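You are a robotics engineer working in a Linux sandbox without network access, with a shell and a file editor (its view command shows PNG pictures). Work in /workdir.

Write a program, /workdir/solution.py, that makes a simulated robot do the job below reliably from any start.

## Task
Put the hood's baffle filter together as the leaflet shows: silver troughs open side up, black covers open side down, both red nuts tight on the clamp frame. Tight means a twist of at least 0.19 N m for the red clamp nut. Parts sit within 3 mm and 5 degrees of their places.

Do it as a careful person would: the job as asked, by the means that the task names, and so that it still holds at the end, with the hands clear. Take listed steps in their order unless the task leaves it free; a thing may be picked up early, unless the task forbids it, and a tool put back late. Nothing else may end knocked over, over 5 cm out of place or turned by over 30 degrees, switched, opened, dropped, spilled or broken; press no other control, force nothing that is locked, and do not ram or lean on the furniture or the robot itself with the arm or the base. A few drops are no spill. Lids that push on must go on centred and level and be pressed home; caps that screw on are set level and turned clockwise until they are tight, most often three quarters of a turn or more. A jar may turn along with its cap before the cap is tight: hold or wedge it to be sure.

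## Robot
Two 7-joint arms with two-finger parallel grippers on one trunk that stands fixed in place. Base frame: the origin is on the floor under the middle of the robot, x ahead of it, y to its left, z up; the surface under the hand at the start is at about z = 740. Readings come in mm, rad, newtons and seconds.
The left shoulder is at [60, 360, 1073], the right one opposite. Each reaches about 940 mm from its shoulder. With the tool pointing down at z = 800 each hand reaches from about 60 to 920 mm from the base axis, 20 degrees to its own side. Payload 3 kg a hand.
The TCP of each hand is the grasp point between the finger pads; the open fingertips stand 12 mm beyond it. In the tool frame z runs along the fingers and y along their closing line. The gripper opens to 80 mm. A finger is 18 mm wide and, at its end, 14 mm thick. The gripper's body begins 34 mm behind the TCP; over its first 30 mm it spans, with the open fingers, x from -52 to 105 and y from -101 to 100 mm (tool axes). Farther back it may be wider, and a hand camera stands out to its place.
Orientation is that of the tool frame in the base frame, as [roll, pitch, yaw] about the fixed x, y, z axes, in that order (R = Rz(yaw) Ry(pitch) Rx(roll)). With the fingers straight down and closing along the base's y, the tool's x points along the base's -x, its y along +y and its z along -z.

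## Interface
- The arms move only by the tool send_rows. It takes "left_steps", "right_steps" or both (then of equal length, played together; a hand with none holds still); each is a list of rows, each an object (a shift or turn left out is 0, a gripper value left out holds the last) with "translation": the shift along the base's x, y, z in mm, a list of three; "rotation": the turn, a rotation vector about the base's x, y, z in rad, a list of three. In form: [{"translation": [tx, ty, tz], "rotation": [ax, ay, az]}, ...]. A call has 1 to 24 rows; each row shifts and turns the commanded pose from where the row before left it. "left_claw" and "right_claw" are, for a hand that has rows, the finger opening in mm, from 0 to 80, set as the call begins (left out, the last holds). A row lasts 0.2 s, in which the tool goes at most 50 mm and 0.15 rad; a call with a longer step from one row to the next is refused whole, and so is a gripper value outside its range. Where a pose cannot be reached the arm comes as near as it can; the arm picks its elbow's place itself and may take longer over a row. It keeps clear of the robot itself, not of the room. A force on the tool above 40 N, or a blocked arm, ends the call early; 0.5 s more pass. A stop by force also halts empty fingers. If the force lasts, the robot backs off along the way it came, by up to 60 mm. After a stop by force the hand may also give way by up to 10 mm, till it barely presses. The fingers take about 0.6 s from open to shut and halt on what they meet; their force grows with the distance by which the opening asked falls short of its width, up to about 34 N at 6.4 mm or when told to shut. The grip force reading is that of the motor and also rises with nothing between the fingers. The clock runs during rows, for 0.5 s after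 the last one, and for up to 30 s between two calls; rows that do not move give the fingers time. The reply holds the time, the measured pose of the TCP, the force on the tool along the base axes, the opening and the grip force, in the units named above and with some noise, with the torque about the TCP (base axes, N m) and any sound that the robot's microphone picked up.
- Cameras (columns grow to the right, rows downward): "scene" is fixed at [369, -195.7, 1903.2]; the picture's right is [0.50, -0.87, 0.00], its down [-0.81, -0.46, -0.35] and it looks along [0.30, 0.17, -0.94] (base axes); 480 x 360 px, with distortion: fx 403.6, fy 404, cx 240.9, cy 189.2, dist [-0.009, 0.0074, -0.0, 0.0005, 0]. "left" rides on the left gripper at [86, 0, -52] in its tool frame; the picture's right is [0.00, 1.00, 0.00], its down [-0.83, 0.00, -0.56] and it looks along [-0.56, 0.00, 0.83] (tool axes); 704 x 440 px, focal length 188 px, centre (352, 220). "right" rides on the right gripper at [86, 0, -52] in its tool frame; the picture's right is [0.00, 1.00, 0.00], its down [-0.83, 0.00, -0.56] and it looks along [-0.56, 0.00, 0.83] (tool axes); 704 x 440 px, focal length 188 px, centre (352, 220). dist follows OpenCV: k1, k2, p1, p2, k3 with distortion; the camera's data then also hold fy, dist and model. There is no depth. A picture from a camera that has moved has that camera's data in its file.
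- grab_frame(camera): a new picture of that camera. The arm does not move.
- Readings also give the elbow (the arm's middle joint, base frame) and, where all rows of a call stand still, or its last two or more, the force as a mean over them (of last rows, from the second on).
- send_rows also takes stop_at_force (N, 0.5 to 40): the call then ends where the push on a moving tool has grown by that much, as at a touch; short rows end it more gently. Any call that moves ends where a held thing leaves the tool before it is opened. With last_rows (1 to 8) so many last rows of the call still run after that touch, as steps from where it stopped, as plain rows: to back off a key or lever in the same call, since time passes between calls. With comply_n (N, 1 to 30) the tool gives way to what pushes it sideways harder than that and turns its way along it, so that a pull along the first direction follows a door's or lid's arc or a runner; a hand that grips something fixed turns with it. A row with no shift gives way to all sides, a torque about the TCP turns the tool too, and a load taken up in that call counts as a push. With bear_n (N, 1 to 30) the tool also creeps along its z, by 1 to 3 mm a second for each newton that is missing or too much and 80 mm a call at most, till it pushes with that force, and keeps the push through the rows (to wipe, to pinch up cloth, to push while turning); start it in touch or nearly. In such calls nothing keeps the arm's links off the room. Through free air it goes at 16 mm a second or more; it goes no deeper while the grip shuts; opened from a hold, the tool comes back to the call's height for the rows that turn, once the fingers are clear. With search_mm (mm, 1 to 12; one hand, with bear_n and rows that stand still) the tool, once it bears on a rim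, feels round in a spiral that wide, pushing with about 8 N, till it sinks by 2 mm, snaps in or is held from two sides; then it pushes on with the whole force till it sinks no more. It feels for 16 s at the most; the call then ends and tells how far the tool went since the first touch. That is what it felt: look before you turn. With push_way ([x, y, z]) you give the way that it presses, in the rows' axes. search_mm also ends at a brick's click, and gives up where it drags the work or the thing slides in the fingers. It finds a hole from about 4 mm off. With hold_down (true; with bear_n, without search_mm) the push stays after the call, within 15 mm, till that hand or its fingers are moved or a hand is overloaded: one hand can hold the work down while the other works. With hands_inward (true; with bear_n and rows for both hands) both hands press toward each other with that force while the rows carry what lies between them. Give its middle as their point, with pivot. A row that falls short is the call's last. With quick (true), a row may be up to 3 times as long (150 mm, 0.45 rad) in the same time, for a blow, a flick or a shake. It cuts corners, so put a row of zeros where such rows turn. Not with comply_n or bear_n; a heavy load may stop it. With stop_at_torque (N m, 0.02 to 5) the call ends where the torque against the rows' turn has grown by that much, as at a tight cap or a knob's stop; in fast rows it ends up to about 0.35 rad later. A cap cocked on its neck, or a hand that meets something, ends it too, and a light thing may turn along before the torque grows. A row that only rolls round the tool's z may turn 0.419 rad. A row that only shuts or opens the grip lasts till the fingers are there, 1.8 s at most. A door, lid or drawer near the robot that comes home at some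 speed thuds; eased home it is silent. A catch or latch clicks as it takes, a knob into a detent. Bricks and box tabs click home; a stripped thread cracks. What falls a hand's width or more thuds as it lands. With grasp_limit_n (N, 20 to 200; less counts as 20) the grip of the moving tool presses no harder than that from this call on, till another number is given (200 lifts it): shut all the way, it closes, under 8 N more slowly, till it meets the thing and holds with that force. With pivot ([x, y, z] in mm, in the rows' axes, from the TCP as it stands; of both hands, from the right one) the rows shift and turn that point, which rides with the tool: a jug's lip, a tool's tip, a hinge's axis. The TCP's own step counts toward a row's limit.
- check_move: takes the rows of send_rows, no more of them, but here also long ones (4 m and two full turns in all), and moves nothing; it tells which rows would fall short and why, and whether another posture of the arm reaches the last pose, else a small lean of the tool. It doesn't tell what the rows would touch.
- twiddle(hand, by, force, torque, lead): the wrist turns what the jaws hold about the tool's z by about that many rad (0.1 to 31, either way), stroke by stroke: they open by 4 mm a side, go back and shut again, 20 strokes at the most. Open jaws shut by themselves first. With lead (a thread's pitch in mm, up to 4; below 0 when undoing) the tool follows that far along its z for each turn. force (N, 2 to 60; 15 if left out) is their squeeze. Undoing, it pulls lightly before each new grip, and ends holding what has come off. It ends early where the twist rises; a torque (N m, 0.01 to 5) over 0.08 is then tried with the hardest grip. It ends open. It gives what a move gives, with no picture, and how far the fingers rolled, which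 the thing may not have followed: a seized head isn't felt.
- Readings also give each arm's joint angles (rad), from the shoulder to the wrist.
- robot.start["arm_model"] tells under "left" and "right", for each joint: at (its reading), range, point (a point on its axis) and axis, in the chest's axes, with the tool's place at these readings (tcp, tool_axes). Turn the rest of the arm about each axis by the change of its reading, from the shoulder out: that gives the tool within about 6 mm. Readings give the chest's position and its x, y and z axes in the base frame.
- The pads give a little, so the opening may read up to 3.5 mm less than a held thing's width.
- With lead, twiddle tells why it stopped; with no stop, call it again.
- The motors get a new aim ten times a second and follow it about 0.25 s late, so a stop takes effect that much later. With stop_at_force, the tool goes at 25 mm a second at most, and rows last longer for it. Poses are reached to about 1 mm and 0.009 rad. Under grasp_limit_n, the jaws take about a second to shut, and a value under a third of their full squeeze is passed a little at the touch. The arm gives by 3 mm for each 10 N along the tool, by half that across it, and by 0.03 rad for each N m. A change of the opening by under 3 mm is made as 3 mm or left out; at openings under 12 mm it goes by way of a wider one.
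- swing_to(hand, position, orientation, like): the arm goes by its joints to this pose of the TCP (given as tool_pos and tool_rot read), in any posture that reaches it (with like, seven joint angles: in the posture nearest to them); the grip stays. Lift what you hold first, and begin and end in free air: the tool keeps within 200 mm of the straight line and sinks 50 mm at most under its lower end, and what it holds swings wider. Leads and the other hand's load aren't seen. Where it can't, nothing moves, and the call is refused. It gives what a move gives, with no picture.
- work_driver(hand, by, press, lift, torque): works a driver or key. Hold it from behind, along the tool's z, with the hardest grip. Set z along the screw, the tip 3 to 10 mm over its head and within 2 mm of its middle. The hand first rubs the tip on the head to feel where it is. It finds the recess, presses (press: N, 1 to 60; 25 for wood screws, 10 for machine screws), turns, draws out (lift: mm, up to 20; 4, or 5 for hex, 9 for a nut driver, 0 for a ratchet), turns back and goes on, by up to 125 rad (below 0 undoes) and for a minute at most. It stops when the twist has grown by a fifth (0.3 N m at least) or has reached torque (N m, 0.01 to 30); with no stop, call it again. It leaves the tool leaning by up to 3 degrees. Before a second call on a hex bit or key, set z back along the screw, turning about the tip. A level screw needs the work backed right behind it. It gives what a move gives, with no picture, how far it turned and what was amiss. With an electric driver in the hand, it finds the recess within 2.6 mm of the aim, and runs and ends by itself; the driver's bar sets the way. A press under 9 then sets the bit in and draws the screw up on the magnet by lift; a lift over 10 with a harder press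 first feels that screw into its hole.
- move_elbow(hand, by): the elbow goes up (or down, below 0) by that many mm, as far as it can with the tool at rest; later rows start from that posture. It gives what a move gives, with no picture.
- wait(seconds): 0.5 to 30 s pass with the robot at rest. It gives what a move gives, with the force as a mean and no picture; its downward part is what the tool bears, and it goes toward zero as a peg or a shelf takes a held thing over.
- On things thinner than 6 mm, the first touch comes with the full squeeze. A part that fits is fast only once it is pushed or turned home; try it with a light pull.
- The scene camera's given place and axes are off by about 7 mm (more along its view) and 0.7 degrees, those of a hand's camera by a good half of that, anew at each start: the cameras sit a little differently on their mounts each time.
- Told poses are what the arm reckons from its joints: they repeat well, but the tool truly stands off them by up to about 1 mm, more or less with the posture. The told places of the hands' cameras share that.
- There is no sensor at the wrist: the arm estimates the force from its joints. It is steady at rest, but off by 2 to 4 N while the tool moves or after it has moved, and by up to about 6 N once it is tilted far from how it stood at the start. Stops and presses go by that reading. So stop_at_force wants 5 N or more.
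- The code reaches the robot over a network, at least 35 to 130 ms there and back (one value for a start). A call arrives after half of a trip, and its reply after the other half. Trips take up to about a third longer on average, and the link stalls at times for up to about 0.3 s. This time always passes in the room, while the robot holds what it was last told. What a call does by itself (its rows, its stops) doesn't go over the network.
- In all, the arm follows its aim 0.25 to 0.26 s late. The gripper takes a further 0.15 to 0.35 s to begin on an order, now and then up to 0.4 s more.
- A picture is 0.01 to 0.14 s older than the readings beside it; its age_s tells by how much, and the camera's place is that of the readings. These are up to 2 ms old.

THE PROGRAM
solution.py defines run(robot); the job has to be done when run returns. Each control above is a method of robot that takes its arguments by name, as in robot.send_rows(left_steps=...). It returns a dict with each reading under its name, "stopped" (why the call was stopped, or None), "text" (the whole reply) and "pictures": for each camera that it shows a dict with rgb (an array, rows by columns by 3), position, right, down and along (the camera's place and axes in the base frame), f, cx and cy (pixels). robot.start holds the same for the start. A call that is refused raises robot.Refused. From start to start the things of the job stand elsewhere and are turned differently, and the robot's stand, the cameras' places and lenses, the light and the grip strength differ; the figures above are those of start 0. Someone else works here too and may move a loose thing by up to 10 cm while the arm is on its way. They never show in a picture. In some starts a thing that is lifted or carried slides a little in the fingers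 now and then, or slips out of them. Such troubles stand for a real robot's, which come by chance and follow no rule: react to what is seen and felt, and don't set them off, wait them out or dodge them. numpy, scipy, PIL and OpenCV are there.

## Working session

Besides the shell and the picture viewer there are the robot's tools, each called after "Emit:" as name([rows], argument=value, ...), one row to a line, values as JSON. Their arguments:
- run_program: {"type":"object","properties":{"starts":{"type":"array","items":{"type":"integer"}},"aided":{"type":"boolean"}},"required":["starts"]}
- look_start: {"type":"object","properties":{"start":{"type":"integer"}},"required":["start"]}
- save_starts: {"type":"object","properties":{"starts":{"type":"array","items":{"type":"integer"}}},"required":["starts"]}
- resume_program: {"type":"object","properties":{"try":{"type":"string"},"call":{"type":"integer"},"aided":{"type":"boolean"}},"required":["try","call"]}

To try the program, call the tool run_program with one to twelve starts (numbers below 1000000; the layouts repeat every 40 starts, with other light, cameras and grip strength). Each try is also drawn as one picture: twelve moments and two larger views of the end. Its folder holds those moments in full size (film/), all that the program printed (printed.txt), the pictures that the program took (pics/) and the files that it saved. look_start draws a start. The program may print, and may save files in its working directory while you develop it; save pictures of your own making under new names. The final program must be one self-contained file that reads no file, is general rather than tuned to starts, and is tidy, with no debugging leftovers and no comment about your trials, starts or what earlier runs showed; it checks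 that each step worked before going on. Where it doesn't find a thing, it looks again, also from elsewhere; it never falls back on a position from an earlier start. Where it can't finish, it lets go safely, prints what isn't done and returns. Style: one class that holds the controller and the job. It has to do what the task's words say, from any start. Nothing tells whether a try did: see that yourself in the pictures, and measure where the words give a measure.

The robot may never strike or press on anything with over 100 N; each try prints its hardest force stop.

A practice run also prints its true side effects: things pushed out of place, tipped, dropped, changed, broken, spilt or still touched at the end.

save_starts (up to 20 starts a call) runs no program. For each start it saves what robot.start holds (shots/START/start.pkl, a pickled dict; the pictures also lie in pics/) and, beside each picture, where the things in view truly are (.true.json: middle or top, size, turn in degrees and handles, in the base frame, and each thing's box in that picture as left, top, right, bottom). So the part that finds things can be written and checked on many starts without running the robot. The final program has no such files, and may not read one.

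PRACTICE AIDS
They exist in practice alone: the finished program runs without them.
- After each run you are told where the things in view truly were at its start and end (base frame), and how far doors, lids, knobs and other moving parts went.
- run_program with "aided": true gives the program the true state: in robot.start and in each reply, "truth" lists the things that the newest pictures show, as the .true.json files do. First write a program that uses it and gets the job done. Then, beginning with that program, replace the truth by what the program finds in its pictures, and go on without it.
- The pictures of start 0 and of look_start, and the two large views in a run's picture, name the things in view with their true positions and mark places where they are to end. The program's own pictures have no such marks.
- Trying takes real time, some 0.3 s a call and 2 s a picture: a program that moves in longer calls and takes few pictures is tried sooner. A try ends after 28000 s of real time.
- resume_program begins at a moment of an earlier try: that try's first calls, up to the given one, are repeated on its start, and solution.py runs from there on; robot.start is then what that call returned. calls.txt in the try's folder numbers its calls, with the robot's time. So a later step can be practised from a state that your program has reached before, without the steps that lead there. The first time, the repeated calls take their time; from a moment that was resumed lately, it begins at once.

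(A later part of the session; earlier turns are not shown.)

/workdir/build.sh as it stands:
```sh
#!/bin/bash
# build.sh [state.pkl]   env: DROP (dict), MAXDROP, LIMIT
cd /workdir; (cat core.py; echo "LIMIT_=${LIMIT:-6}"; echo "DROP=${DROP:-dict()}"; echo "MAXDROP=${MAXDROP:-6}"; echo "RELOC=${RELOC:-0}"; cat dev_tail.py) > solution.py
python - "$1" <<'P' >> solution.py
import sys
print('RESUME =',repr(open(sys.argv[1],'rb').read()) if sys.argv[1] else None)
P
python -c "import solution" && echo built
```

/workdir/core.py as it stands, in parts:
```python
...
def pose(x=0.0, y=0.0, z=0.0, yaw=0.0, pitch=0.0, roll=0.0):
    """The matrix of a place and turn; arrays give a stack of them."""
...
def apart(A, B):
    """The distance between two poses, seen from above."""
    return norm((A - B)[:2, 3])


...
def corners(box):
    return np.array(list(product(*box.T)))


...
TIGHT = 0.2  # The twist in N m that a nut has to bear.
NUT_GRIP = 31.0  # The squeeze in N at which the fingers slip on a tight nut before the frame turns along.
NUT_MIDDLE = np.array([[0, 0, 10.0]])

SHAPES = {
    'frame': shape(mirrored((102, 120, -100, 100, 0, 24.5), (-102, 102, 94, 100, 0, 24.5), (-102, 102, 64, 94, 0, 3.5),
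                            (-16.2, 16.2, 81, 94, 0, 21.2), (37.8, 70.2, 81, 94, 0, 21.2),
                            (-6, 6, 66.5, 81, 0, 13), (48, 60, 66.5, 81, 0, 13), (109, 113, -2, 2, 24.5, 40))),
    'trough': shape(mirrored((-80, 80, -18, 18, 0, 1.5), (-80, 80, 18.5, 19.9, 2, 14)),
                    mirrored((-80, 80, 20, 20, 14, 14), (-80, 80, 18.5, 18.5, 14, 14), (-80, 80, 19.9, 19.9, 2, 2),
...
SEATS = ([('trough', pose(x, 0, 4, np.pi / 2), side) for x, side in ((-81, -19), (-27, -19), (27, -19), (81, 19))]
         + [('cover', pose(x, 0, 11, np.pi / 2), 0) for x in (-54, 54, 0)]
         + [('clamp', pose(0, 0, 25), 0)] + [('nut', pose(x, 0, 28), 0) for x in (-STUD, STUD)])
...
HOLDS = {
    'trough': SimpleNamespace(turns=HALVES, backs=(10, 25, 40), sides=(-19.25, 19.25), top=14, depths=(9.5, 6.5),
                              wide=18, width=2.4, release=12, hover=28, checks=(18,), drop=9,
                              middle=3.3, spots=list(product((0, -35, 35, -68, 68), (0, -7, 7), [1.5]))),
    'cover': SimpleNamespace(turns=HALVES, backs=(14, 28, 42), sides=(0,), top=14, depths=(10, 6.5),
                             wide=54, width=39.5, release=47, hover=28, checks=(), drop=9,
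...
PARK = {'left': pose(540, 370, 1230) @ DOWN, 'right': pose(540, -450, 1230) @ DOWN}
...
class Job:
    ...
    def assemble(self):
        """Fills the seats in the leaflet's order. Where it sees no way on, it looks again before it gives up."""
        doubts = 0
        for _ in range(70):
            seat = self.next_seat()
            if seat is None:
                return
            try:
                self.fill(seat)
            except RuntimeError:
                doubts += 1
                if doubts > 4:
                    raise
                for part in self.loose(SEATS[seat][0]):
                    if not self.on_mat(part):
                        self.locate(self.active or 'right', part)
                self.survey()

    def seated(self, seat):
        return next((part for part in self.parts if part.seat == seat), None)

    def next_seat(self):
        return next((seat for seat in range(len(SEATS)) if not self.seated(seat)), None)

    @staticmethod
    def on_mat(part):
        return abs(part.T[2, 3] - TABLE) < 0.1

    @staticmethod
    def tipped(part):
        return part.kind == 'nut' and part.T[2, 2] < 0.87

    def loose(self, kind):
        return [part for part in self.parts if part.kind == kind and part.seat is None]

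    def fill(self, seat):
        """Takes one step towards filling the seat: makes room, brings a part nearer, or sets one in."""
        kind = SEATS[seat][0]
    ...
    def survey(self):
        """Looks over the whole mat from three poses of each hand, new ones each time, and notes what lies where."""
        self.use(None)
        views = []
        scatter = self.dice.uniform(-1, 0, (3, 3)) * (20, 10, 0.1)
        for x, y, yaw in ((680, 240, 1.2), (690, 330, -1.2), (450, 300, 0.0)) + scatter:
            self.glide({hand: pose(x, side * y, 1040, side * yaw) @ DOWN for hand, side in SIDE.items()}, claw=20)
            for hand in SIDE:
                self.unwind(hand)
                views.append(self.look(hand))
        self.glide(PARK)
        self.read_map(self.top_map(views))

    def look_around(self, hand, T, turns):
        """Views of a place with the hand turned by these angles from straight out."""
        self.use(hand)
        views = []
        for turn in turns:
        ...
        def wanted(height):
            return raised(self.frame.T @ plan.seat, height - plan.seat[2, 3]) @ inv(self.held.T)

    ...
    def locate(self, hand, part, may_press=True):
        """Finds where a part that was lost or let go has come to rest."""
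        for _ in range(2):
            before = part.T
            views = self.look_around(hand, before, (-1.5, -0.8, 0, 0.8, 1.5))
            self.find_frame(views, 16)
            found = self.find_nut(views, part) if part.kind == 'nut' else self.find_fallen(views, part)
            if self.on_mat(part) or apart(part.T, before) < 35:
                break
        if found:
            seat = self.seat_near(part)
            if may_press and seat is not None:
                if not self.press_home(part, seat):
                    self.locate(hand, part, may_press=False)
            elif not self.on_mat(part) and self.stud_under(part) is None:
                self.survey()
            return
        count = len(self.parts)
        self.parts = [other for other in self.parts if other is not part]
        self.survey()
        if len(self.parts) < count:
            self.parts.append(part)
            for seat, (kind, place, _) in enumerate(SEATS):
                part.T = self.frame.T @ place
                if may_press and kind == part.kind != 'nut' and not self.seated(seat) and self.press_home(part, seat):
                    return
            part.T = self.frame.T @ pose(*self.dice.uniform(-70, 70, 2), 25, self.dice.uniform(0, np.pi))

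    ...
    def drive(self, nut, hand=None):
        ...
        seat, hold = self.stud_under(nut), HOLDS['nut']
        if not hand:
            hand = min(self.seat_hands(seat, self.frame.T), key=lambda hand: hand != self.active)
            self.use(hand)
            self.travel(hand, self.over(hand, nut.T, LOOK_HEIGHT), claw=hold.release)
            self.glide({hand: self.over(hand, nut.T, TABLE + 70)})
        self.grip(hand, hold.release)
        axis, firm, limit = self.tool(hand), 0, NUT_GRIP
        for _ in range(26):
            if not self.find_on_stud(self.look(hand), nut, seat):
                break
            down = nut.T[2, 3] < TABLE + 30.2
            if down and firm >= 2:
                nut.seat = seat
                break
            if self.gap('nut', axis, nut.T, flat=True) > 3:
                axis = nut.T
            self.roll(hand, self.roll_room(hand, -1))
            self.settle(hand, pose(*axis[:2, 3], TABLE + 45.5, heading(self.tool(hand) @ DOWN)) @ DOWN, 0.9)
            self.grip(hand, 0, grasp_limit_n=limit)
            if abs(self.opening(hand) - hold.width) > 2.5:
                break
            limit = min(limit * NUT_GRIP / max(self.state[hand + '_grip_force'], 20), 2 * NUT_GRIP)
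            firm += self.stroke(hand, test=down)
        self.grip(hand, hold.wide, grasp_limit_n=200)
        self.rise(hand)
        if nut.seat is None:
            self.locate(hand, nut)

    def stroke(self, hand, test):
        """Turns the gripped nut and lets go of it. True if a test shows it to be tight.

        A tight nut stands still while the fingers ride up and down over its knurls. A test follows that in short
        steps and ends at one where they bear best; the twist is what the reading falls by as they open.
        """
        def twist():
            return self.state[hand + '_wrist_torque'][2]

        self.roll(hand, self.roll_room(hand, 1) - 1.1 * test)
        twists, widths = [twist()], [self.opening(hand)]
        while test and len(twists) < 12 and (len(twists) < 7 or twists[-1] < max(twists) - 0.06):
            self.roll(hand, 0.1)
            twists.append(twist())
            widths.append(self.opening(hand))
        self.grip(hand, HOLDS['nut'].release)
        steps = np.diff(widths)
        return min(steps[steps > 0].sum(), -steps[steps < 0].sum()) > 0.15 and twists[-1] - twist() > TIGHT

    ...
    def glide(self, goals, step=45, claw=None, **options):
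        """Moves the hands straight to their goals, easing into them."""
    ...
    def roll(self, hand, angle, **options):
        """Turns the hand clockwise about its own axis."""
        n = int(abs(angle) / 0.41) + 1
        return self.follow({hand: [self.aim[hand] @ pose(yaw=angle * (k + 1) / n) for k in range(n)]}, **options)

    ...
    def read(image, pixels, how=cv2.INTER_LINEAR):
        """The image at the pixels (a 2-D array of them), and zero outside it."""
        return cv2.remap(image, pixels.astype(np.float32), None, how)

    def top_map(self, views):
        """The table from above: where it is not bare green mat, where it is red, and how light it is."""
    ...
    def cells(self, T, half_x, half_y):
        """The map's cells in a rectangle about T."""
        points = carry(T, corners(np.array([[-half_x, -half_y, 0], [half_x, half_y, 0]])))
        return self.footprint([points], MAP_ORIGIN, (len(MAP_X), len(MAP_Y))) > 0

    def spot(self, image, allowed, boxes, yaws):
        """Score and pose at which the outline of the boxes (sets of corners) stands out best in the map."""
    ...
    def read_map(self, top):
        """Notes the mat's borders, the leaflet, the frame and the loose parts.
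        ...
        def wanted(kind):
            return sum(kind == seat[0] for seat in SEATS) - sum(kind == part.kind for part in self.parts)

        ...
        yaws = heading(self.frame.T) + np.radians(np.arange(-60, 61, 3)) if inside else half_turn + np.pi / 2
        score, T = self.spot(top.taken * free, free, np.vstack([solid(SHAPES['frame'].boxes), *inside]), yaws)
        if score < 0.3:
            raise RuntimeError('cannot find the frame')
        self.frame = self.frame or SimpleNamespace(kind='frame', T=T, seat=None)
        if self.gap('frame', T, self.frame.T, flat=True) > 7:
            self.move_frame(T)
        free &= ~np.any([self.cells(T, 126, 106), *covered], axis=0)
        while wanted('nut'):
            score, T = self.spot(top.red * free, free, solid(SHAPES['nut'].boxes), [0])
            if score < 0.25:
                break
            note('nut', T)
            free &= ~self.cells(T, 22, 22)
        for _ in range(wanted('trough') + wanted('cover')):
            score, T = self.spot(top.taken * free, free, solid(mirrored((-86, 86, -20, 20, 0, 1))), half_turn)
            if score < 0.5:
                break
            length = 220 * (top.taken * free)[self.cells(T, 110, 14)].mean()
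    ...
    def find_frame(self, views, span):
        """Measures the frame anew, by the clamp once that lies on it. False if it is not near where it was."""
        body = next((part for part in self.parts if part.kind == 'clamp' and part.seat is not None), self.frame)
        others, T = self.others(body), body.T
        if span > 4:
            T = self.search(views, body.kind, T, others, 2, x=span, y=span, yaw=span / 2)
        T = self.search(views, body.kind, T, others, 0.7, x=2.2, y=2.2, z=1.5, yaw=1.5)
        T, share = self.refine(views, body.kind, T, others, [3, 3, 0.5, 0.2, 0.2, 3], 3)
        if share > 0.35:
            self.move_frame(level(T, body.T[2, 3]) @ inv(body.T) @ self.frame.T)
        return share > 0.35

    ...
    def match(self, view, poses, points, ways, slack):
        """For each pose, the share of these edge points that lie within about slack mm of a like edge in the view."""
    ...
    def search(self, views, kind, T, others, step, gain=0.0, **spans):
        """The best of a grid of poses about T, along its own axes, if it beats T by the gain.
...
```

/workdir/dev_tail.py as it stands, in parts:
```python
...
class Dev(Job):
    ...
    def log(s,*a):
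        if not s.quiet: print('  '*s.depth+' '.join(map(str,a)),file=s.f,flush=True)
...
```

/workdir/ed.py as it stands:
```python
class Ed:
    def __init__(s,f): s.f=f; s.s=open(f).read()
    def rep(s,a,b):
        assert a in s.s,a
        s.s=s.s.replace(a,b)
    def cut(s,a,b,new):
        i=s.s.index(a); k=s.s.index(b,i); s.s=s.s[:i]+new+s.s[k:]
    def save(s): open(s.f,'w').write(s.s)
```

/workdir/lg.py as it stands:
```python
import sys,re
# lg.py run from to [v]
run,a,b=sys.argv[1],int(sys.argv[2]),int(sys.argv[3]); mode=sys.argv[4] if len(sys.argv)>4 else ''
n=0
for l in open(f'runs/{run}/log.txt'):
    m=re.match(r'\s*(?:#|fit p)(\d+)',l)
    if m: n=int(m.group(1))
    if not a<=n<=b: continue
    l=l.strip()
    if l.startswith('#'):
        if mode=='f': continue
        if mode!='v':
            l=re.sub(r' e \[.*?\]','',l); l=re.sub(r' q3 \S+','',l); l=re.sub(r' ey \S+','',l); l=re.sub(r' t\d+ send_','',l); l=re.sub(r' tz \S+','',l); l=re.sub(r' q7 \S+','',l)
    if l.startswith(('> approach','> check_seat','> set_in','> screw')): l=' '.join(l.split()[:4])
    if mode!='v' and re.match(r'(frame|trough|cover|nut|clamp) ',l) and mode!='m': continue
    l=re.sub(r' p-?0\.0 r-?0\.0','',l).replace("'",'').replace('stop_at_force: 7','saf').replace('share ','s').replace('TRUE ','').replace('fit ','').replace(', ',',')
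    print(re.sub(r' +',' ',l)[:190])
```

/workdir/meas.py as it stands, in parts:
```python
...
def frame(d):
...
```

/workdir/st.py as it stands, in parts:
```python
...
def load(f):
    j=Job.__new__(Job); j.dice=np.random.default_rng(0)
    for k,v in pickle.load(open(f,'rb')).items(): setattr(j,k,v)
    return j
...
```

View /workdir/runs/040_start118/map0866.png

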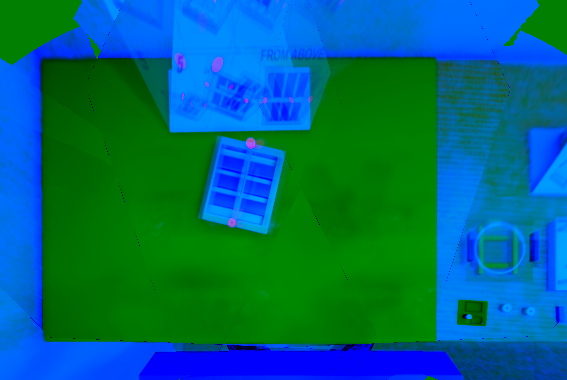

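```bash
cd /workdir; grep -A12 "^ *mat " runs/040_start118/log.txt | grep "nut\|mat\|frame" | tail -22 | cut -c1-120;  python lg.py 040_start113 556 580 | cut -c1-200 | grep -v "send_ r1 \|send_ l1 " | grep -v "^#56" | head -40;  python lg.py 040_start115 495 660 | grep -v "^#" | cut -c1-160 | head -70
```

```text
        nut None (487.0 25.0 740.0|y0.0 p0.0 r0.0)
        nut None (601.0 -320.0 740.0|y0.0 p0.0 r0.0)
          mat [772, -410, 268, 1123] leaflet (1012.0 178.0 740.0|y-1.0 p0.0 r0.0)
            frame None (742.0 172.0 740.0|y166.7 p0.0 r0.0)
            nut 8 (850.4 146.1 768.4|y171.2 p0.0 r-0.0)
            nut None (874.0 145.0 740.0|y0.0 p0.0 r0.0)
  mat [772, -410, 268, 1123] leaflet (1012.0 181.0 740.0|y-1.0 p0.0 r0.0)
    frame None (742.0 172.0 740.0|y166.7 p0.0 r0.0)
    nut 8 (850.4 146.1 768.4|y171.2 p0.0 r-0.0)
    nut None (874.0 148.0 740.0|y0.0 p0.0 r0.0)
  mat [772, -410, 268, 1123] leaflet (1012.0 178.0 740.0|y-1.0 p0.0 r0.0)
    frame None (742.0 172.0 740.0|y166.7 p0.0 r0.0)
    nut 8 (850.4 146.1 768.4|y171.2 p0.0 r-0.0)
    nut None (874.0 148.0 740.0|y0.0 p0.0 r0.0)
  mat [772, -410, 268, 1123] leaflet (1012.0 181.0 740.0|y-1.0 p0.0 r0.0)
    frame None (742.0 172.0 740.0|y166.7 p0.0 r0.0)
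    nut 8 (850.4 146.1 768.4|y171.2 p0.0 r-0.0)
    nut None (874.0 145.0 740.0|y0.0 p0.0 r0.0)
  mat [772, -410, 268, 1123] leaflet (1012.0 181.0 740.0|y-1.0 p0.0 r0.0)
    frame None (742.0 172.0 740.0|y166.7 p0.0 r0.0)
    nut 8 (850.4 146.1 768.4|y171.2 p0.0 r-0.0)
    nut None (874.0 148.0 740.0|y0.0 p0.0 r0.0)
#556 r1 (548.1 -36.3 784.5|y-28.9 p0.4 r0.2) o 24.2 N32 F [1.5,4.4,0.0]
#557 r1 (547.9 -36.1 784.5|y-35.2 p0.5 r0.2) o 18.9 N30 F [-0.6,4.3,-2.0]
#558 r1 (548.5 -36.1 784.8|y-41.0 p0.6 r-0.2) o 5.0 N0 F [2.0,0.9,-0.3]
>> stopped in row 1 (right hand): the held thing left the tool; the commanded pose is now the measured one
#559 r1 (548.6 -35.8 785.0|y-46.7 p0.6 r-0.2) o 0.0 N18 F [0.7,2.9,0.6]
STROKE 1 N34 tw 0
p564 nut (550.9 -33.9 772.8|y167.4) s0.26 d[-14.1 18.1 4.3] yaw -28.6 tilt 0
> locate right
#571 r8 (548.0 -36.5 860.0|y33.5 p0.0 r0.1) o 79.5 N0 F [0.7,0.5,-0.5] {right_claw: 80}
#573 r8 (548.0 -36.4 859.5|y79.2 p0.2 r-0.1) o 79.5 N0 F [1.7,0.5,0.3] {right_claw: 80}
#575 r7 (548.2 -36.1 860.1|y119.7 p0.1 r-0.0) o 79.5 N0 F [0.6,0.6,-0.7] {right_claw: 80}
p576 clamp (673.1 -79.8 764.9|y-14.5) s0.65 d[-0.9 0.2 -0.3] yaw -0.5 tilt 0
FALLEN p576 nut True (565.4 -51.8 768.3|y0.0 p-1.1 r0.4) axis 1 d[ 0.2 0.1 -0.2] yaw -16.0 tilt 0
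< UNSEATED
> drive
#577 t894 swing r0 (547.9 -36.2 860.0|y119.5 p0.1 r0.0) o 79.5 N0 F [2.9,0.7,0.4]
#578 r14 (564.9 -52.0 860.0|y31.7 p-0.1 r0.0) o 37.4 N0 F [0.8,1.1,0.2] {right_claw: 37}
#579 r4 (564.8 -52.1 810.1|y31.7 p-0.1 r0.0) o 37.4 N0 F [2.1,2.3,1.1]
#580 r1 (564.8 -52.1 810.2|y31.7 p-0.1 r0.0) o 37.4 N0 F [2.1,2.3,1.1] {right_claw: 37}
mat [727,-461,220,1075] leaflet (940.0 241.0 740.0|y3.0)
< UNSEATED
> shift_frame right frame grip(111.0 35.0 30.5|y-90.0) at(673.0 124.0 740.0|y166.5) goal(598.0 154.0 740.0|y166.5)
> approach right frame
p505 clamp (667.4 124.7 766.0|y165.6) s0.72 d[-0.6 -0.3 0.7] yaw -0.4 tilt 0
p507 clamp (667.5 125.4 765.8|y165.3) s0.83 d[-0.6 0.4 0.5] yaw -0.7 tilt 0
> survey
mat [727,-461,220,1072] leaflet (940.0 241.0 740.0|y2.0)
> pick left nut grip(0.0 0.0 14.5|y-22.5) at(775.7 98.0 768.2|y-0.0 p-1.5 r0.4)
> approach left nut
p529 nut (772.7 95.0 768.1|y-0.0 p-1.5 r0.4) s0.00 d[ 65.5 -29.1 -0.4] yaw 22.0 tilt 0
> missed left nut grip(0.0 0.0 14.5|y-22.5) at(775.7 98.0 768.2|y-0.0 p-1.5 r0.4)
> locate left
p541 clamp (598.9 151.6 765.1|y165.9 p0.0 r-0.1) s0.52 d[-0.1 0.6 -0.2] yaw -0.1 tilt 0
FALLEN p541 nut True (706.7 124.5 768.2|y0.0 p0.9 r1.0) axis 1 d[-0.2 0.4 -0.3] yaw 22.0 tilt 0
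p553 clamp (599.0 151.8 765.0|y165.8 p-0.1 r-0.1) s0.54 d[-0. 0.7 -0.2] yaw -0.2 tilt 0
FALLEN p553 nut True (707.0 124.6 768.1|y-0.0 p-0.8 r0.3) axis 1 d[-0.1 0.5 -0.4] yaw 22.0 tilt 0
< UNSEATED
< approach FAILED
< pick FAILED
> drive
p558 nut (709.2 123.9 766.5|y-0.0 p-0.8 r0.3) s0.74 d[ 2.1 -0.2 -2. ] yaw 22.0 tilt 0
p558 clamp (599.3 151.7 765.2|y165.9 p0.0 r-0.1) s0.86 d[ 0.3 0.7 -0. ] yaw -0.1 tilt 0
STROKE 1 N29 tw 0
p575 nut (706.7 125.9 768.6|y-0.0 p-0.8 r0.3) s0.82 d[-0.4 0.9 0.1] yaw 25.0 tilt 0
p575 clamp (599.0 155.6 765.4|y164.7) s0.78 d[-1. 0.6 0.2] yaw -0.3 tilt 0
STROKE 1 N29 tw 1
p590 nut (704.6 124.3 768.6|y-0.0 p-0.8 r0.3) s0.85 d[-0.5 0.2 0.1] yaw 28.0 tilt 0
p590 clamp (597.4 156.3 765.3|y163.4) s0.80 d[-0.6 0.3 0. ] yaw 0.4 tilt 0
STROKE 1 N31 tw 0
p606 nut (705.1 124.4 769.2|y-0.0 p-0.8 r0.3) s0.94 d[0. 0.3 0.7] yaw 31.0 tilt 0
p606 clamp (597.9 159.0 765.2|y162.3) s0.77 d[-1.1 1. -0. ] yaw 0.3 tilt 0
STROKE 1 N30 tw 1
p620 nut (705.7 124.4 769.1|y-0.0 p-0.8 r0.3) s0.84 d[0.6 0.4 0.6] yaw 33.0 tilt 0
p620 clamp (599.3 161.4 765.3|y160.9) s0.81 d[-0.7 0.4 0. ] yaw -0.1 tilt 0
> pick right nut grip(0.0 0.0 14.5|y0.0) at(799.0 -224.0 740.0|y0.0)
> approach right nut
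p627 nut (797.3 -224.4 740.0|y0.0) s0.92 d[-0.7 0.6 0.5] yaw 36.0 tilt 0
p629 nut (790.0 -241.4 740.0|y0.0) s0.11 d[ 72. -11.4 0.5] yaw 23.0 tilt 0
> missed right nut grip(0.0 0.0 14.5|y0.0) at(797.3 -224.4 740.0|y0.0)
> locate right
p641 clamp (599.8 164.8 764.3|y160.0) s0.00 d[-0.2 3.8 -1. ] yaw -1.0 tilt 0
FALLEN p641 nut True (717.2 -229.1 740.0|y-0.0) axis 0 d[-0.8 0.9 0.5] yaw 23.0 tilt 0
< UNSEATED
< approach FAILED
< pick FAILED
> pick right nut grip(0.0 -0.0 14.5|y22.5) at(717.2 -229.1 740.0|y-0.0)
> approach right nut
p643 nut (717.3 -229.0 740.0|y-0.0) s0.92 d[-0.7 1. 0.5] yaw 23.0 tilt 0
p645 nut (717.6 -229.0 740.0|y-0.0) s0.93 d[-0.4 1. 0.5] yaw 23.0 tilt 0
p650 held nut (717.9 -227.9 808.1|y-0.0) s0.89 ch 0.9 d[0.9 1.1 0.6] yaw 23.0 tilt 0
> set_in right nut
INJECT
> recover
> locate right
```

```bash
cd /workdir; cat > gh.py <<'E'
from core import *
import glob,re,sys
j=Job.__new__(Job); real=[]; ghost=[]
solid=np.array([corners(b) for b in SHAPES['nut'].boxes])
for d in sorted(glob.glob('runs/0[34]*')):
    try: L=open(d+'/log.txt').read().split('\n')
    except Exception: continue
    maps=sorted(glob.glob(d+'/map*.png')); idx=[i for i,l in enumerate(L) if re.match(r'\s*mat \[',l)]
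    if len(maps)!=len(idx): continue
    for m,i in zip(maps,idx):
        red=cv2.imread(m)[::-1,::-1,2].astype(np.float32)/255
        for l in L[i+1:i+13]:
            x=re.match(r'\s*(nut|frame) (\S+) \((\S+) (\S+) (\S+)\|y(\S+)',l)
            if not x: continue
            T=pose(float(x[3]),float(x[4]),740,np.radians(float(x[6])))
            if x[1]=='frame': F=T; continue
            if float(x[5])==740: real.append((j.spot(red,j.cells(T,6,6),solid,[0])[0],m))
            elif x[2]!='None':
                free=~j.cells(F,126,106); s,G=j.spot(red*free,free&j.cells(T,60,60),solid,[0]); ghost.append((round(float(s),2),m[5:],int(apart(G,T)) if G is not None else 0))
real.sort(); print(len(real),[(round(float(s),2),m[5:]) for s,m in real[:14]]); print(np.percentile([s for s,_ in real],[5,25,50,95])); print(sorted(ghost)[::-1][:14])
E
python gh.py
```

```text
273 [(0.48, '038_start101/map0011.png'), (0.49, '038_start109/map0011.png'), (0.54, '038_start109/map0011.png'), (0.56, '038_start101/map0011.png'), (0.63, '040_start119/map0012.png'), (0.63, '040_start118/map0913.png'), (0.63, '040_start118/map0866.png'), (0.63, '040_start118/map0878.png'), (0.63, '040_start118/map0890.png'), (0.65, '033_start47/map0011.png'), (0.65, '033_start47/map0188.png'), (0.65, '040_start118/map0902.png'), (0.66, '033_start44/map0010.png'), (0.66, '033_start47/map0200.png')]
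[0.66349761 0.76245332 0.8199302  0.92062799]
[(0.45, '040_start118/map0913.png', 23), (0.45, '040_start118/map0902.png', 23), (0.45, '040_start118/map0878.png', 23), (0.43, '040_start118/map0890.png', 23), (0.43, '040_start118/map0866.png', 23), (0.15, '040_start111/map0645.png', 26), (0.08, '040_start111/map0582.png', 31), (0.07, '038_start56/map0557.png', 22), (0.05, '040_start111/map0527.png', 33), (0.04, '034_start11/map0024.png', 51), (0.0, '038_start109/map0474.png', 43)]
```

```bash
cd /workdir; cat > sh.py <<'E'
import glob,re,numpy as np,collections
R=collections.defaultdict(list)
for f in sorted(glob.glob('runs/0[34]*/log.txt')):
    for l in open(f):
        x=re.match(r'\s*fit p(\d+) (frame|clamp) \((\S+) (\S+) (\S+)\|.*share (\S+) TRUE d\[(.*?)\] yaw (\S+)',l)
        if not x or int(x[1])<30: continue
        if x[2]=='clamp' and float(x[5])<750: continue
        d=np.array(x[7].split(),float); e=max(abs(d[:2]).max(),abs(float(x[8]))*2)
        R[x[2],e>3].append((float(x[6]),round(e,1),f[5:-8],x[1]))
for k,v in sorted(R.items()):
    v.sort(); print(k,len(v),v[::-1][:12] if k[1] else v[:22])
E
python sh.py
```

```text
('clamp', np.False_) 1001 [(0.0, np.float64(1.7), '038_start48', '514'), (0.0, np.float64(1.8), '040_start111', '556'), (0.0, np.float64(1.9), '040_start111', '606'), (0.0, np.float64(2.3), '040_start121', '530'), (0.42, np.float64(1.2), '040_start117', '629'), (0.44, np.float64(1.5), '033_start52', '503'), (0.44, np.float64(1.8), '033_start52', '506'), (0.47, np.float64(1.0), '040_start116', '541'), (0.47, np.float64(1.5), '033_start52', '500'), (0.48, 1.0, '040_start120', '504'), (0.49, 1.0, '040_start120', '533'), (0.49, 1.4, '038_start100', '497'), (0.5, 1.0, '040_start120', '525'), (0.5, 1.2, '040_start120', '587'), (0.51, np.float64(0.8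), '040_start120', '598'), (0.52, np.float64(0.6), '040_start115', '541'), (0.53, np.float64(1.2), '040_start120', '560'), (0.53, 1.6, '033_start46', '372'), (0.53, np.float64(2.7), '040_start118', '690'), (0.54, np.float64(0.5), '040_start120', '576'), (0.54, 0.6, '038_start103', '469'), (0.54, np.float64(0.7), '040_start115', '553')]
('clamp', np.True_) 11 [(0.65, np.float64(3.4), '040_start111', '449'), (0.59, np.float64(4.1), '038_start109', '330'), (0.58, np.float64(3.1), '040_start120', '555'), (0.54, np.float64(19.5), '040_start110', '606'), (0.39, np.float64(19.6), '040_start118', '855'), (0.38, np.float64(19.6), '040_start118', '842'), (0.35, 6.2, '040_start113', '479'), (0.22, np.float64(43.0), '040_start115', '492'), (0.19, np.float64(59.1), '040_start115', '480'), (0.0, np.float64(3.9), '040_start111', '569'), (0.0, np.float64(3.8), '040_start115', '641')]
('frame', False) 914 [(0.0, np.float64(0.8), '033_start45', '383'), (0.0, np.float64(1.3), '038_start56', '298'), (0.0, np.float64(1.4), '040_start111', '251'), (0.0, np.float64(1.6), '033_start51', '124'), (0.0, np.float64(1.9), '033_start56', '338'), (0.0, np.float64(2.0), '033_start51', '235'), (0.0, np.float64(2.1), '040_start111', '277'), (0.0, np.float64(2.3), '038_start56', '390'), (0.0, np.float64(2.5), '033_start48', '182'), (0.0, np.float64(2.8), '040_start116', '240'), (0.43, np.float64(1.1), '038_start48', '471'), (0.5, 0.8, '040_start121', '349'), (0.52, np.float64(1.9), '033_start52', '176'), (0.52, 2.2, '033_start52', '170'), (0.53, np.float64(2.4), '038_start48', '136'), (0.54, np.float64(0.4), '038_start48', '473'), (0.55, np.float64(0.5), '040_start120', '114'), (0.56, 1.2, '033_start52', '242'), (0.57, np.float64(1.0), '040_start120', '294'), (0.57, 1.2, '033_start52', '130'), (0.58, np.float64(0.8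), '040_start120', '211'), (0.58, np.float64(1.5), '033_start52', '172')]
('frame', np.True_) 2 [(0.81, np.float64(3.6), '040_start114', '30'), (0.8, np.float64(7.7), '038_start104', '32')]
```

```bash
cd /workdir; cat > e5.py <<'E'
from ed import Ed
e=Ed('core.py')
e.rep("NUT_GRIP = 31.0  # The squeeze in N at which the fingers slip on a tight nut before the frame turns along.\n",
      "NUT_GRIP = 28.0  # The most squeeze in N at which the fingers slip on a tight nut and don't shove the frame.\n")
e.rep("            limit = min(limit * NUT_GRIP / max(self.state[hand + '_grip_force'], 20), 2 * NUT_GRIP)\n",
      "            if self.state[hand + '_grip_force'] > NUT_GRIP:\n                limit -= 1.5\n")
e.rep("if down and firm >= 2:","if down and firm >= 3:")
e.rep("        for _ in range(26):\n            if not self.find_on_stud","        for _ in range(28):\n            if not self.find_on_stud")
e.rep("""        while test and len(twists) < 12 and (len(twists) < 7 or twists[-1] < max(twists) - 0.06):
            self.roll(hand, 0.1)
""","""        for step in range(11 * test):
            if widths[-1] < HOLDS['nut'].width - 2.5 or step >= 6 and twists[-1] >= max(twists) - 0.06:
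                break
            self.roll(hand, 0.1)
""")
e.rep("""        self.glide(PARK)
        self.read_map(self.top_map(views))
""","""        self.glide(PARK)
        before = self.frame and self.frame.T
        self.read_map(self.top_map(views))
        if before is not None and self.frame.T is not before:
            hand = 'left' if self.frame.T[1, 3] > 0 else 'right'
            self.find_frame(self.look_around(hand, self.frame.T, (-0.6, 0.6)), 12)
""")
e.rep('''"""Looks over the whole mat from three poses of each hand, new ones each time, and notes what lies where."""''',
'''"""Looks over the whole mat from three poses of each hand, new ones each time, and notes what lies where.

        A frame that has moved is then measured from close by.
        """''')
e.rep("            self.find_frame(views, 16)\n            found =","            self.find_frame(views, 44 if part.kind == 'nut' else 16)\n            found =")
e.rep("""        while wanted('nut'):
            score, T = self.spot(top.red * free, free, solid(SHAPES['nut'].boxes), [0])
""","""        # A nut that lies high shows on the map well beside its place.
        red = top.red * ~np.any([self.cells(nut.T, 40, 40) for nut in self.parts + fallen if nut.kind == 'nut'], axis=0)
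        while wanted('nut'):
            score, T = self.spot(red * free, free, solid(SHAPES['nut'].boxes), [0])
""")
e.rep("T = self.search(views, body.kind, T, others, 2, x=span, y=span, yaw=span / 2)","T = self.search(views, body.kind, T, others, 2, x=span, y=span, yaw=span / 2)")
e.save()
E
python e5.py; python -c "import core"; awk 'length>120{print NR": "$0}' core.py; sed -n '/def drive/,/def set_down/p' core.py; grep -n "^80[0-9] \|^81[0-5] " runs/040_start118/calls.txt | tail -3; ls runs/040_start118/state*
```

```text
    def drive(self, nut, hand=None):
        """Turns a nut on its stud clockwise, stroke by stroke, until it is tight. The hand, if given, is at the nut."""
        seat, hold = self.stud_under(nut), HOLDS['nut']
        if not hand:
            hand = min(self.seat_hands(seat, self.frame.T), key=lambda hand: hand != self.active)
            self.use(hand)
            self.travel(hand, self.over(hand, nut.T, LOOK_HEIGHT), claw=hold.release)
            self.glide({hand: self.over(hand, nut.T, TABLE + 70)})
        self.grip(hand, hold.release)
        axis, firm, limit = self.tool(hand), 0, NUT_GRIP
        for _ in range(28):
            if not self.find_on_stud(self.look(hand), nut, seat):
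                break
            down = nut.T[2, 3] < TABLE + 30.2
            if down and firm >= 3:
                nut.seat = seat
                break
            if self.gap('nut', axis, nut.T, flat=True) > 3:
                axis = nut.T
            self.roll(hand, self.roll_room(hand, -1))
            self.settle(hand, pose(*axis[:2, 3], TABLE + 45.5, heading(self.tool(hand) @ DOWN)) @ DOWN, 0.9)
            self.grip(hand, 0, grasp_limit_n=limit)
            if abs(self.opening(hand) - hold.width) > 2.5:
                break
            if self.state[hand + '_grip_force'] > NUT_GRIP:
                limit -= 1.5
            firm += self.stroke(hand, test=down)
        self.grip(hand, hold.wide, grasp_limit_n=200)
        self.rise(hand)
        if nut.seat is None:
            self.locate(hand, nut)

    def stroke(self, hand, test):
        """Turns the gripped nut and lets go of it. True if a test shows it to be tight.

        A tight nut stands still while the fingers ride up and down over its knurls. A test follows that in short
        steps and ends at one where they bear best; the twist is what the reading falls by as they open.
        """
        def twist():
            return self.state[hand + '_wrist_torque'][2]

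        self.roll(hand, self.roll_room(hand, 1) - 1.1 * test)
        twists, widths = [twist()], [self.opening(hand)]
        for step in range(11 * test):
            if widths[-1] < HOLDS['nut'].width - 2.5 or step >= 6 and twists[-1] >= max(twists) - 0.06:
                break
            self.roll(hand, 0.1)
            twists.append(twist())
            widths.append(self.opening(hand))
        self.grip(hand, HOLDS['nut'].release)
        steps = np.diff(widths)
        return min(steps[steps > 0].sum(), -steps[steps < 0].sum()) > 0.15 and twists[-1] - twist() > TIGHT

    def set_down(self, goal):
813:813 1197.2 s send_rows
814:814 1198.7 s send_rows
815:815 1202.1 s send_rows
runs/040_start118/state0039.pkl
runs/040_start118/state0061.pkl
runs/040_start118/state0098.pkl
runs/040_start118/state0129.pkl
runs/040_start118/state0149.pkl
runs/040_start118/state0183.pkl
runs/040_start118/state0192.pkl
runs/040_start118/state0285.pkl
runs/040_start118/state0310.pkl
runs/040_start118/state0325.pkl
runs/040_start118/state0346.pkl
runs/040_start118/state0377.pkl
runs/040_start118/state0403.pkl
runs/040_start118/state0496.pkl
runs/040_start118/state0523.pkl
runs/040_start118/state0549.pkl
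runs/040_start118/state0599.pkl
runs/040_start118/state0692.pkl
runs/040_start118/state0725.pkl
runs/040_start118/state0866.pkl
runs/040_start118/state0878.pkl
runs/040_start118/state0890.pkl
runs/040_start118/state0902.pkl
runs/040_start118/state0913.pkl
```

```bash
cd /workdir; python - <<'E'
import pickle
from core import *
s=pickle.load(open('runs/040_start118/state0725.pkl','rb')); del s['aim']
print([(p.kind,p.seat,p.T[:3,3].round()) for p in s['parts'] if p.kind=='nut'],s['frame'].T[:3,3])
pickle.dump(s,open('/tmp/s118.pkl','wb'))
E
RELOC=1 LIMIT=12 ./build.sh /tmp/s118.pkl
```

```text
[('nut', 8, array([808., 177., 768.])), ('nut', None, array([506., 204., 740.]))] [697.60962623 193.40238437 740.00000616]
built
```

Emit:
resume_program(try="040_start118", call=830, aided=true)

```text
start 118: the program ran to its end; ended at 1337 s after 77 calls; force stops 0; side effects: none; picture: runs/041_start118/film.png
truly, at the start (base frame, mm): filter frame middle [739.0, 184.0, 760.0], turned 178.0 degrees; silver trough middle [646.0, 403.0, 747.0], turned -8.0 degrees; silver trough middle [736.0, 391.0, 747.0], turned -10.0 degrees; silver trough middle [491.0, 324.0, 747.0], turned 8.0 degrees; silver trough middle [838.0, 405.0, 747.0], turned -13.0 degrees; black cover middle [751.0, 550.0, 747.0], turned -89.0 degrees; black cover middle [701.0, 656.0, 747.0], turned -55.0 degrees; black cover middle [511.0, -207.0, 747.0], turned 135.0 degrees; clamp frame middle [750.0, -93.0, 756.0], turned -72.0 degrees; red clamp nut middle [485.0, 27.0, 747.0], turned -167.0 degrees; red clamp nut middle [601.0, -320.0, 747.0], turned -65.0 degrees
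truly, at the end (base frame, mm): filter frame middle [738.0, 174.0, 760.0], turned 167.0 degrees; silver trough middle [763.0, 168.0, 751.0], turned 167.0 degrees; silver trough middle [816.0, 156.0, 751.0], turned 167.0 degrees; silver trough middle [711.0, 180.0, 751.0], turned 167.0 degrees; silver trough middle [658.0, 193.0, 751.0], turned 167.0 degrees; black cover middle [790.0, 162.0, 758.0], turned 167.0 degrees; black cover middle [684.0, 187.0, 758.0], turned 167.0 degrees; black cover middle [737.0, 174.0, 758.0], turned 167.0 degrees; clamp frame middle [737.0, 173.0, 781.0], turned -13.0 degrees; red clamp nut middle [846.0, 149.0, 776.0], turned 128.0 degrees; red clamp nut middle [630.0, 200.0, 776.0], turned -90.0 degrees
Stopped: cannot find the next nut
Not done: nut
t1336 calls 77 elbow 388 missed#3 no_approach#20 no_pick#20
```

```bash
cd /workdir; cat > e6.py <<'E'
from ed import Ed
e=Ed('core.py')
e.rep("""                for part in self.loose(SEATS[seat][0]):
                    if not self.on_mat(part):
                        self.locate(self.active or 'right', part)
                self.survey()
""","""                self.look_again(seat)

    def look_again(self, seat):
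        \"\"\"Looks over the mat, and from close by for the seat's parts that lie askew or may lie in the frame.\"\"\"
        kind, place, _ = SEATS[seat]
        self.survey()
        if not self.loose(kind):
            self.parts.append(SimpleNamespace(kind=kind, T=self.frame.T @ place, seat=None))
        for part in self.loose(kind):
            if not self.on_mat(part):
                self.locate(self.nearer_hand(part.T), part)
""")
e.rep("""            hand = 'left' if self.frame.T[1, 3] > 0 else 'right'
            self.find_frame(self.look_around(hand, self.frame.T, (-0.6, 0.6)), 12)
""","""            self.find_frame(self.look_around(self.nearer_hand(self.frame.T), self.frame.T, (-0.6, 0.6)), 12)
""")
e.rep("""    @staticmethod
    def over(hand, T, height, turn=0.0):""","""    @staticmethod
    def nearer_hand(T):
        return 'left' if T[1, 3] > 0 else 'right'

    @staticmethod
    def over(hand, T, height, turn=0.0):""")
e.save()
E
python e6.py; RELOC=1 LIMIT=12 ./build.sh /tmp/s118.pkl
```

```text
built
```

Emit:
resume_program(try="040_start118", call=830, aided=true)

```text
start 118: the program ran to its end; ended at 1366 s after 107 calls; force stops 0; side effects: none; picture: runs/042_start118/film.png
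truly, at the start (base frame, mm): filter frame middle [739.0, 184.0, 760.0], turned 178.0 degrees; silver trough middle [646.0, 403.0, 747.0], turned -8.0 degrees; silver trough middle [736.0, 391.0, 747.0], turned -10.0 degrees; silver trough middle [491.0, 324.0, 747.0], turned 8.0 degrees; silver trough middle [838.0, 405.0, 747.0], turned -13.0 degrees; black cover middle [751.0, 550.0, 747.0], turned -89.0 degrees; black cover middle [701.0, 656.0, 747.0], turned -55.0 degrees; black cover middle [511.0, -207.0, 747.0], turned 135.0 degrees; clamp frame middle [750.0, -93.0, 756.0], turned -72.0 degrees; red clamp nut middle [485.0, 27.0, 747.0], turned -167.0 degrees; red clamp nut middle [601.0, -320.0, 747.0], turned -65.0 degrees
truly, at the end (base frame, mm): filter frame middle [735.0, 168.0, 760.0], turned 163.0 degrees; silver trough middle [762.0, 161.0, 751.0], turned 163.0 degrees; silver trough middle [814.0, 145.0, 751.0], turned 163.0 degrees; silver trough middle [710.0, 177.0, 751.0], turned 163.0 degrees; silver trough middle [658.0, 192.0, 751.0], turned 163.0 degrees; black cover middle [788.0, 153.0, 758.0], turned 163.0 degrees; black cover middle [684.0, 184.0, 758.0], turned 163.0 degrees; black cover middle [736.0, 169.0, 758.0], turned 163.0 degrees; clamp frame middle [734.0, 168.0, 781.0], turned -17.0 degrees; red clamp nut middle [841.0, 136.0, 776.0], turned 125.0 degrees; red clamp nut middle [629.0, 201.0, 776.0], turned -97.0 degrees
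The filter is together and both nuts are tight.
t1366 calls 107 elbow 442 missed#3 no_approach#20 no_pick#20 UNSEATED#42
```

```bash
cd /workdir; ls; wc -l core.py; cat build.sh
```

```text
a.py
b.py
base.py
base2.py
build.sh
cal.pkl
core.py
core_022.py
core_024.py
core_026.py
core_033.py
core_037.py
core_pre_tidy.py
dbg.py
dev_tail.py
e1.py
e2.py
e3.py
e4.py
e5.py
e6.py
ed.py
fc.py
fr.py
gh.py
inframe.py
lg.py
m1.py
m2.py
meas.py
nl.py
nn.sh
off.py
ortho.py
ov.py
pics
plantest.py
pt.sh
pt_a.txt
pt_b.txt
pt_new.txt
pt_old.txt
rooms.pkl
rooms.py
runs
seg.py
sh.py
shots
solution.py
st.py
start0
summ.py
t1.py
t2.py
t3.py
t3.sh
t4.py
t5.py
t6.py
t7.py
t7.sh
t8.py
t9.py
ta.txt
tb.txt
topv.py
tq.pkl
tq.py
tq2.py
tq3.py
tr.py
tw.py
v
vis.py
vt.py
x1.py
x2.py
1624 core.py
#!/bin/bash
# build.sh [state.pkl]   env: DROP (dict), MAXDROP, LIMIT
cd /workdir; (cat core.py; echo "LIMIT_=${LIMIT:-6}"; echo "DROP=${DROP:-dict()}"; echo "MAXDROP=${MAXDROP:-6}"; echo "RELOC=${RELOC:-0}"; cat dev_tail.py) > solution.py
python - "$1" <<'P' >> solution.py
import sys
print('RESUME =',repr(open(sys.argv[1],'rb').read()) if sys.argv[1] else None)
P
python -c "import solution" && echo built
```

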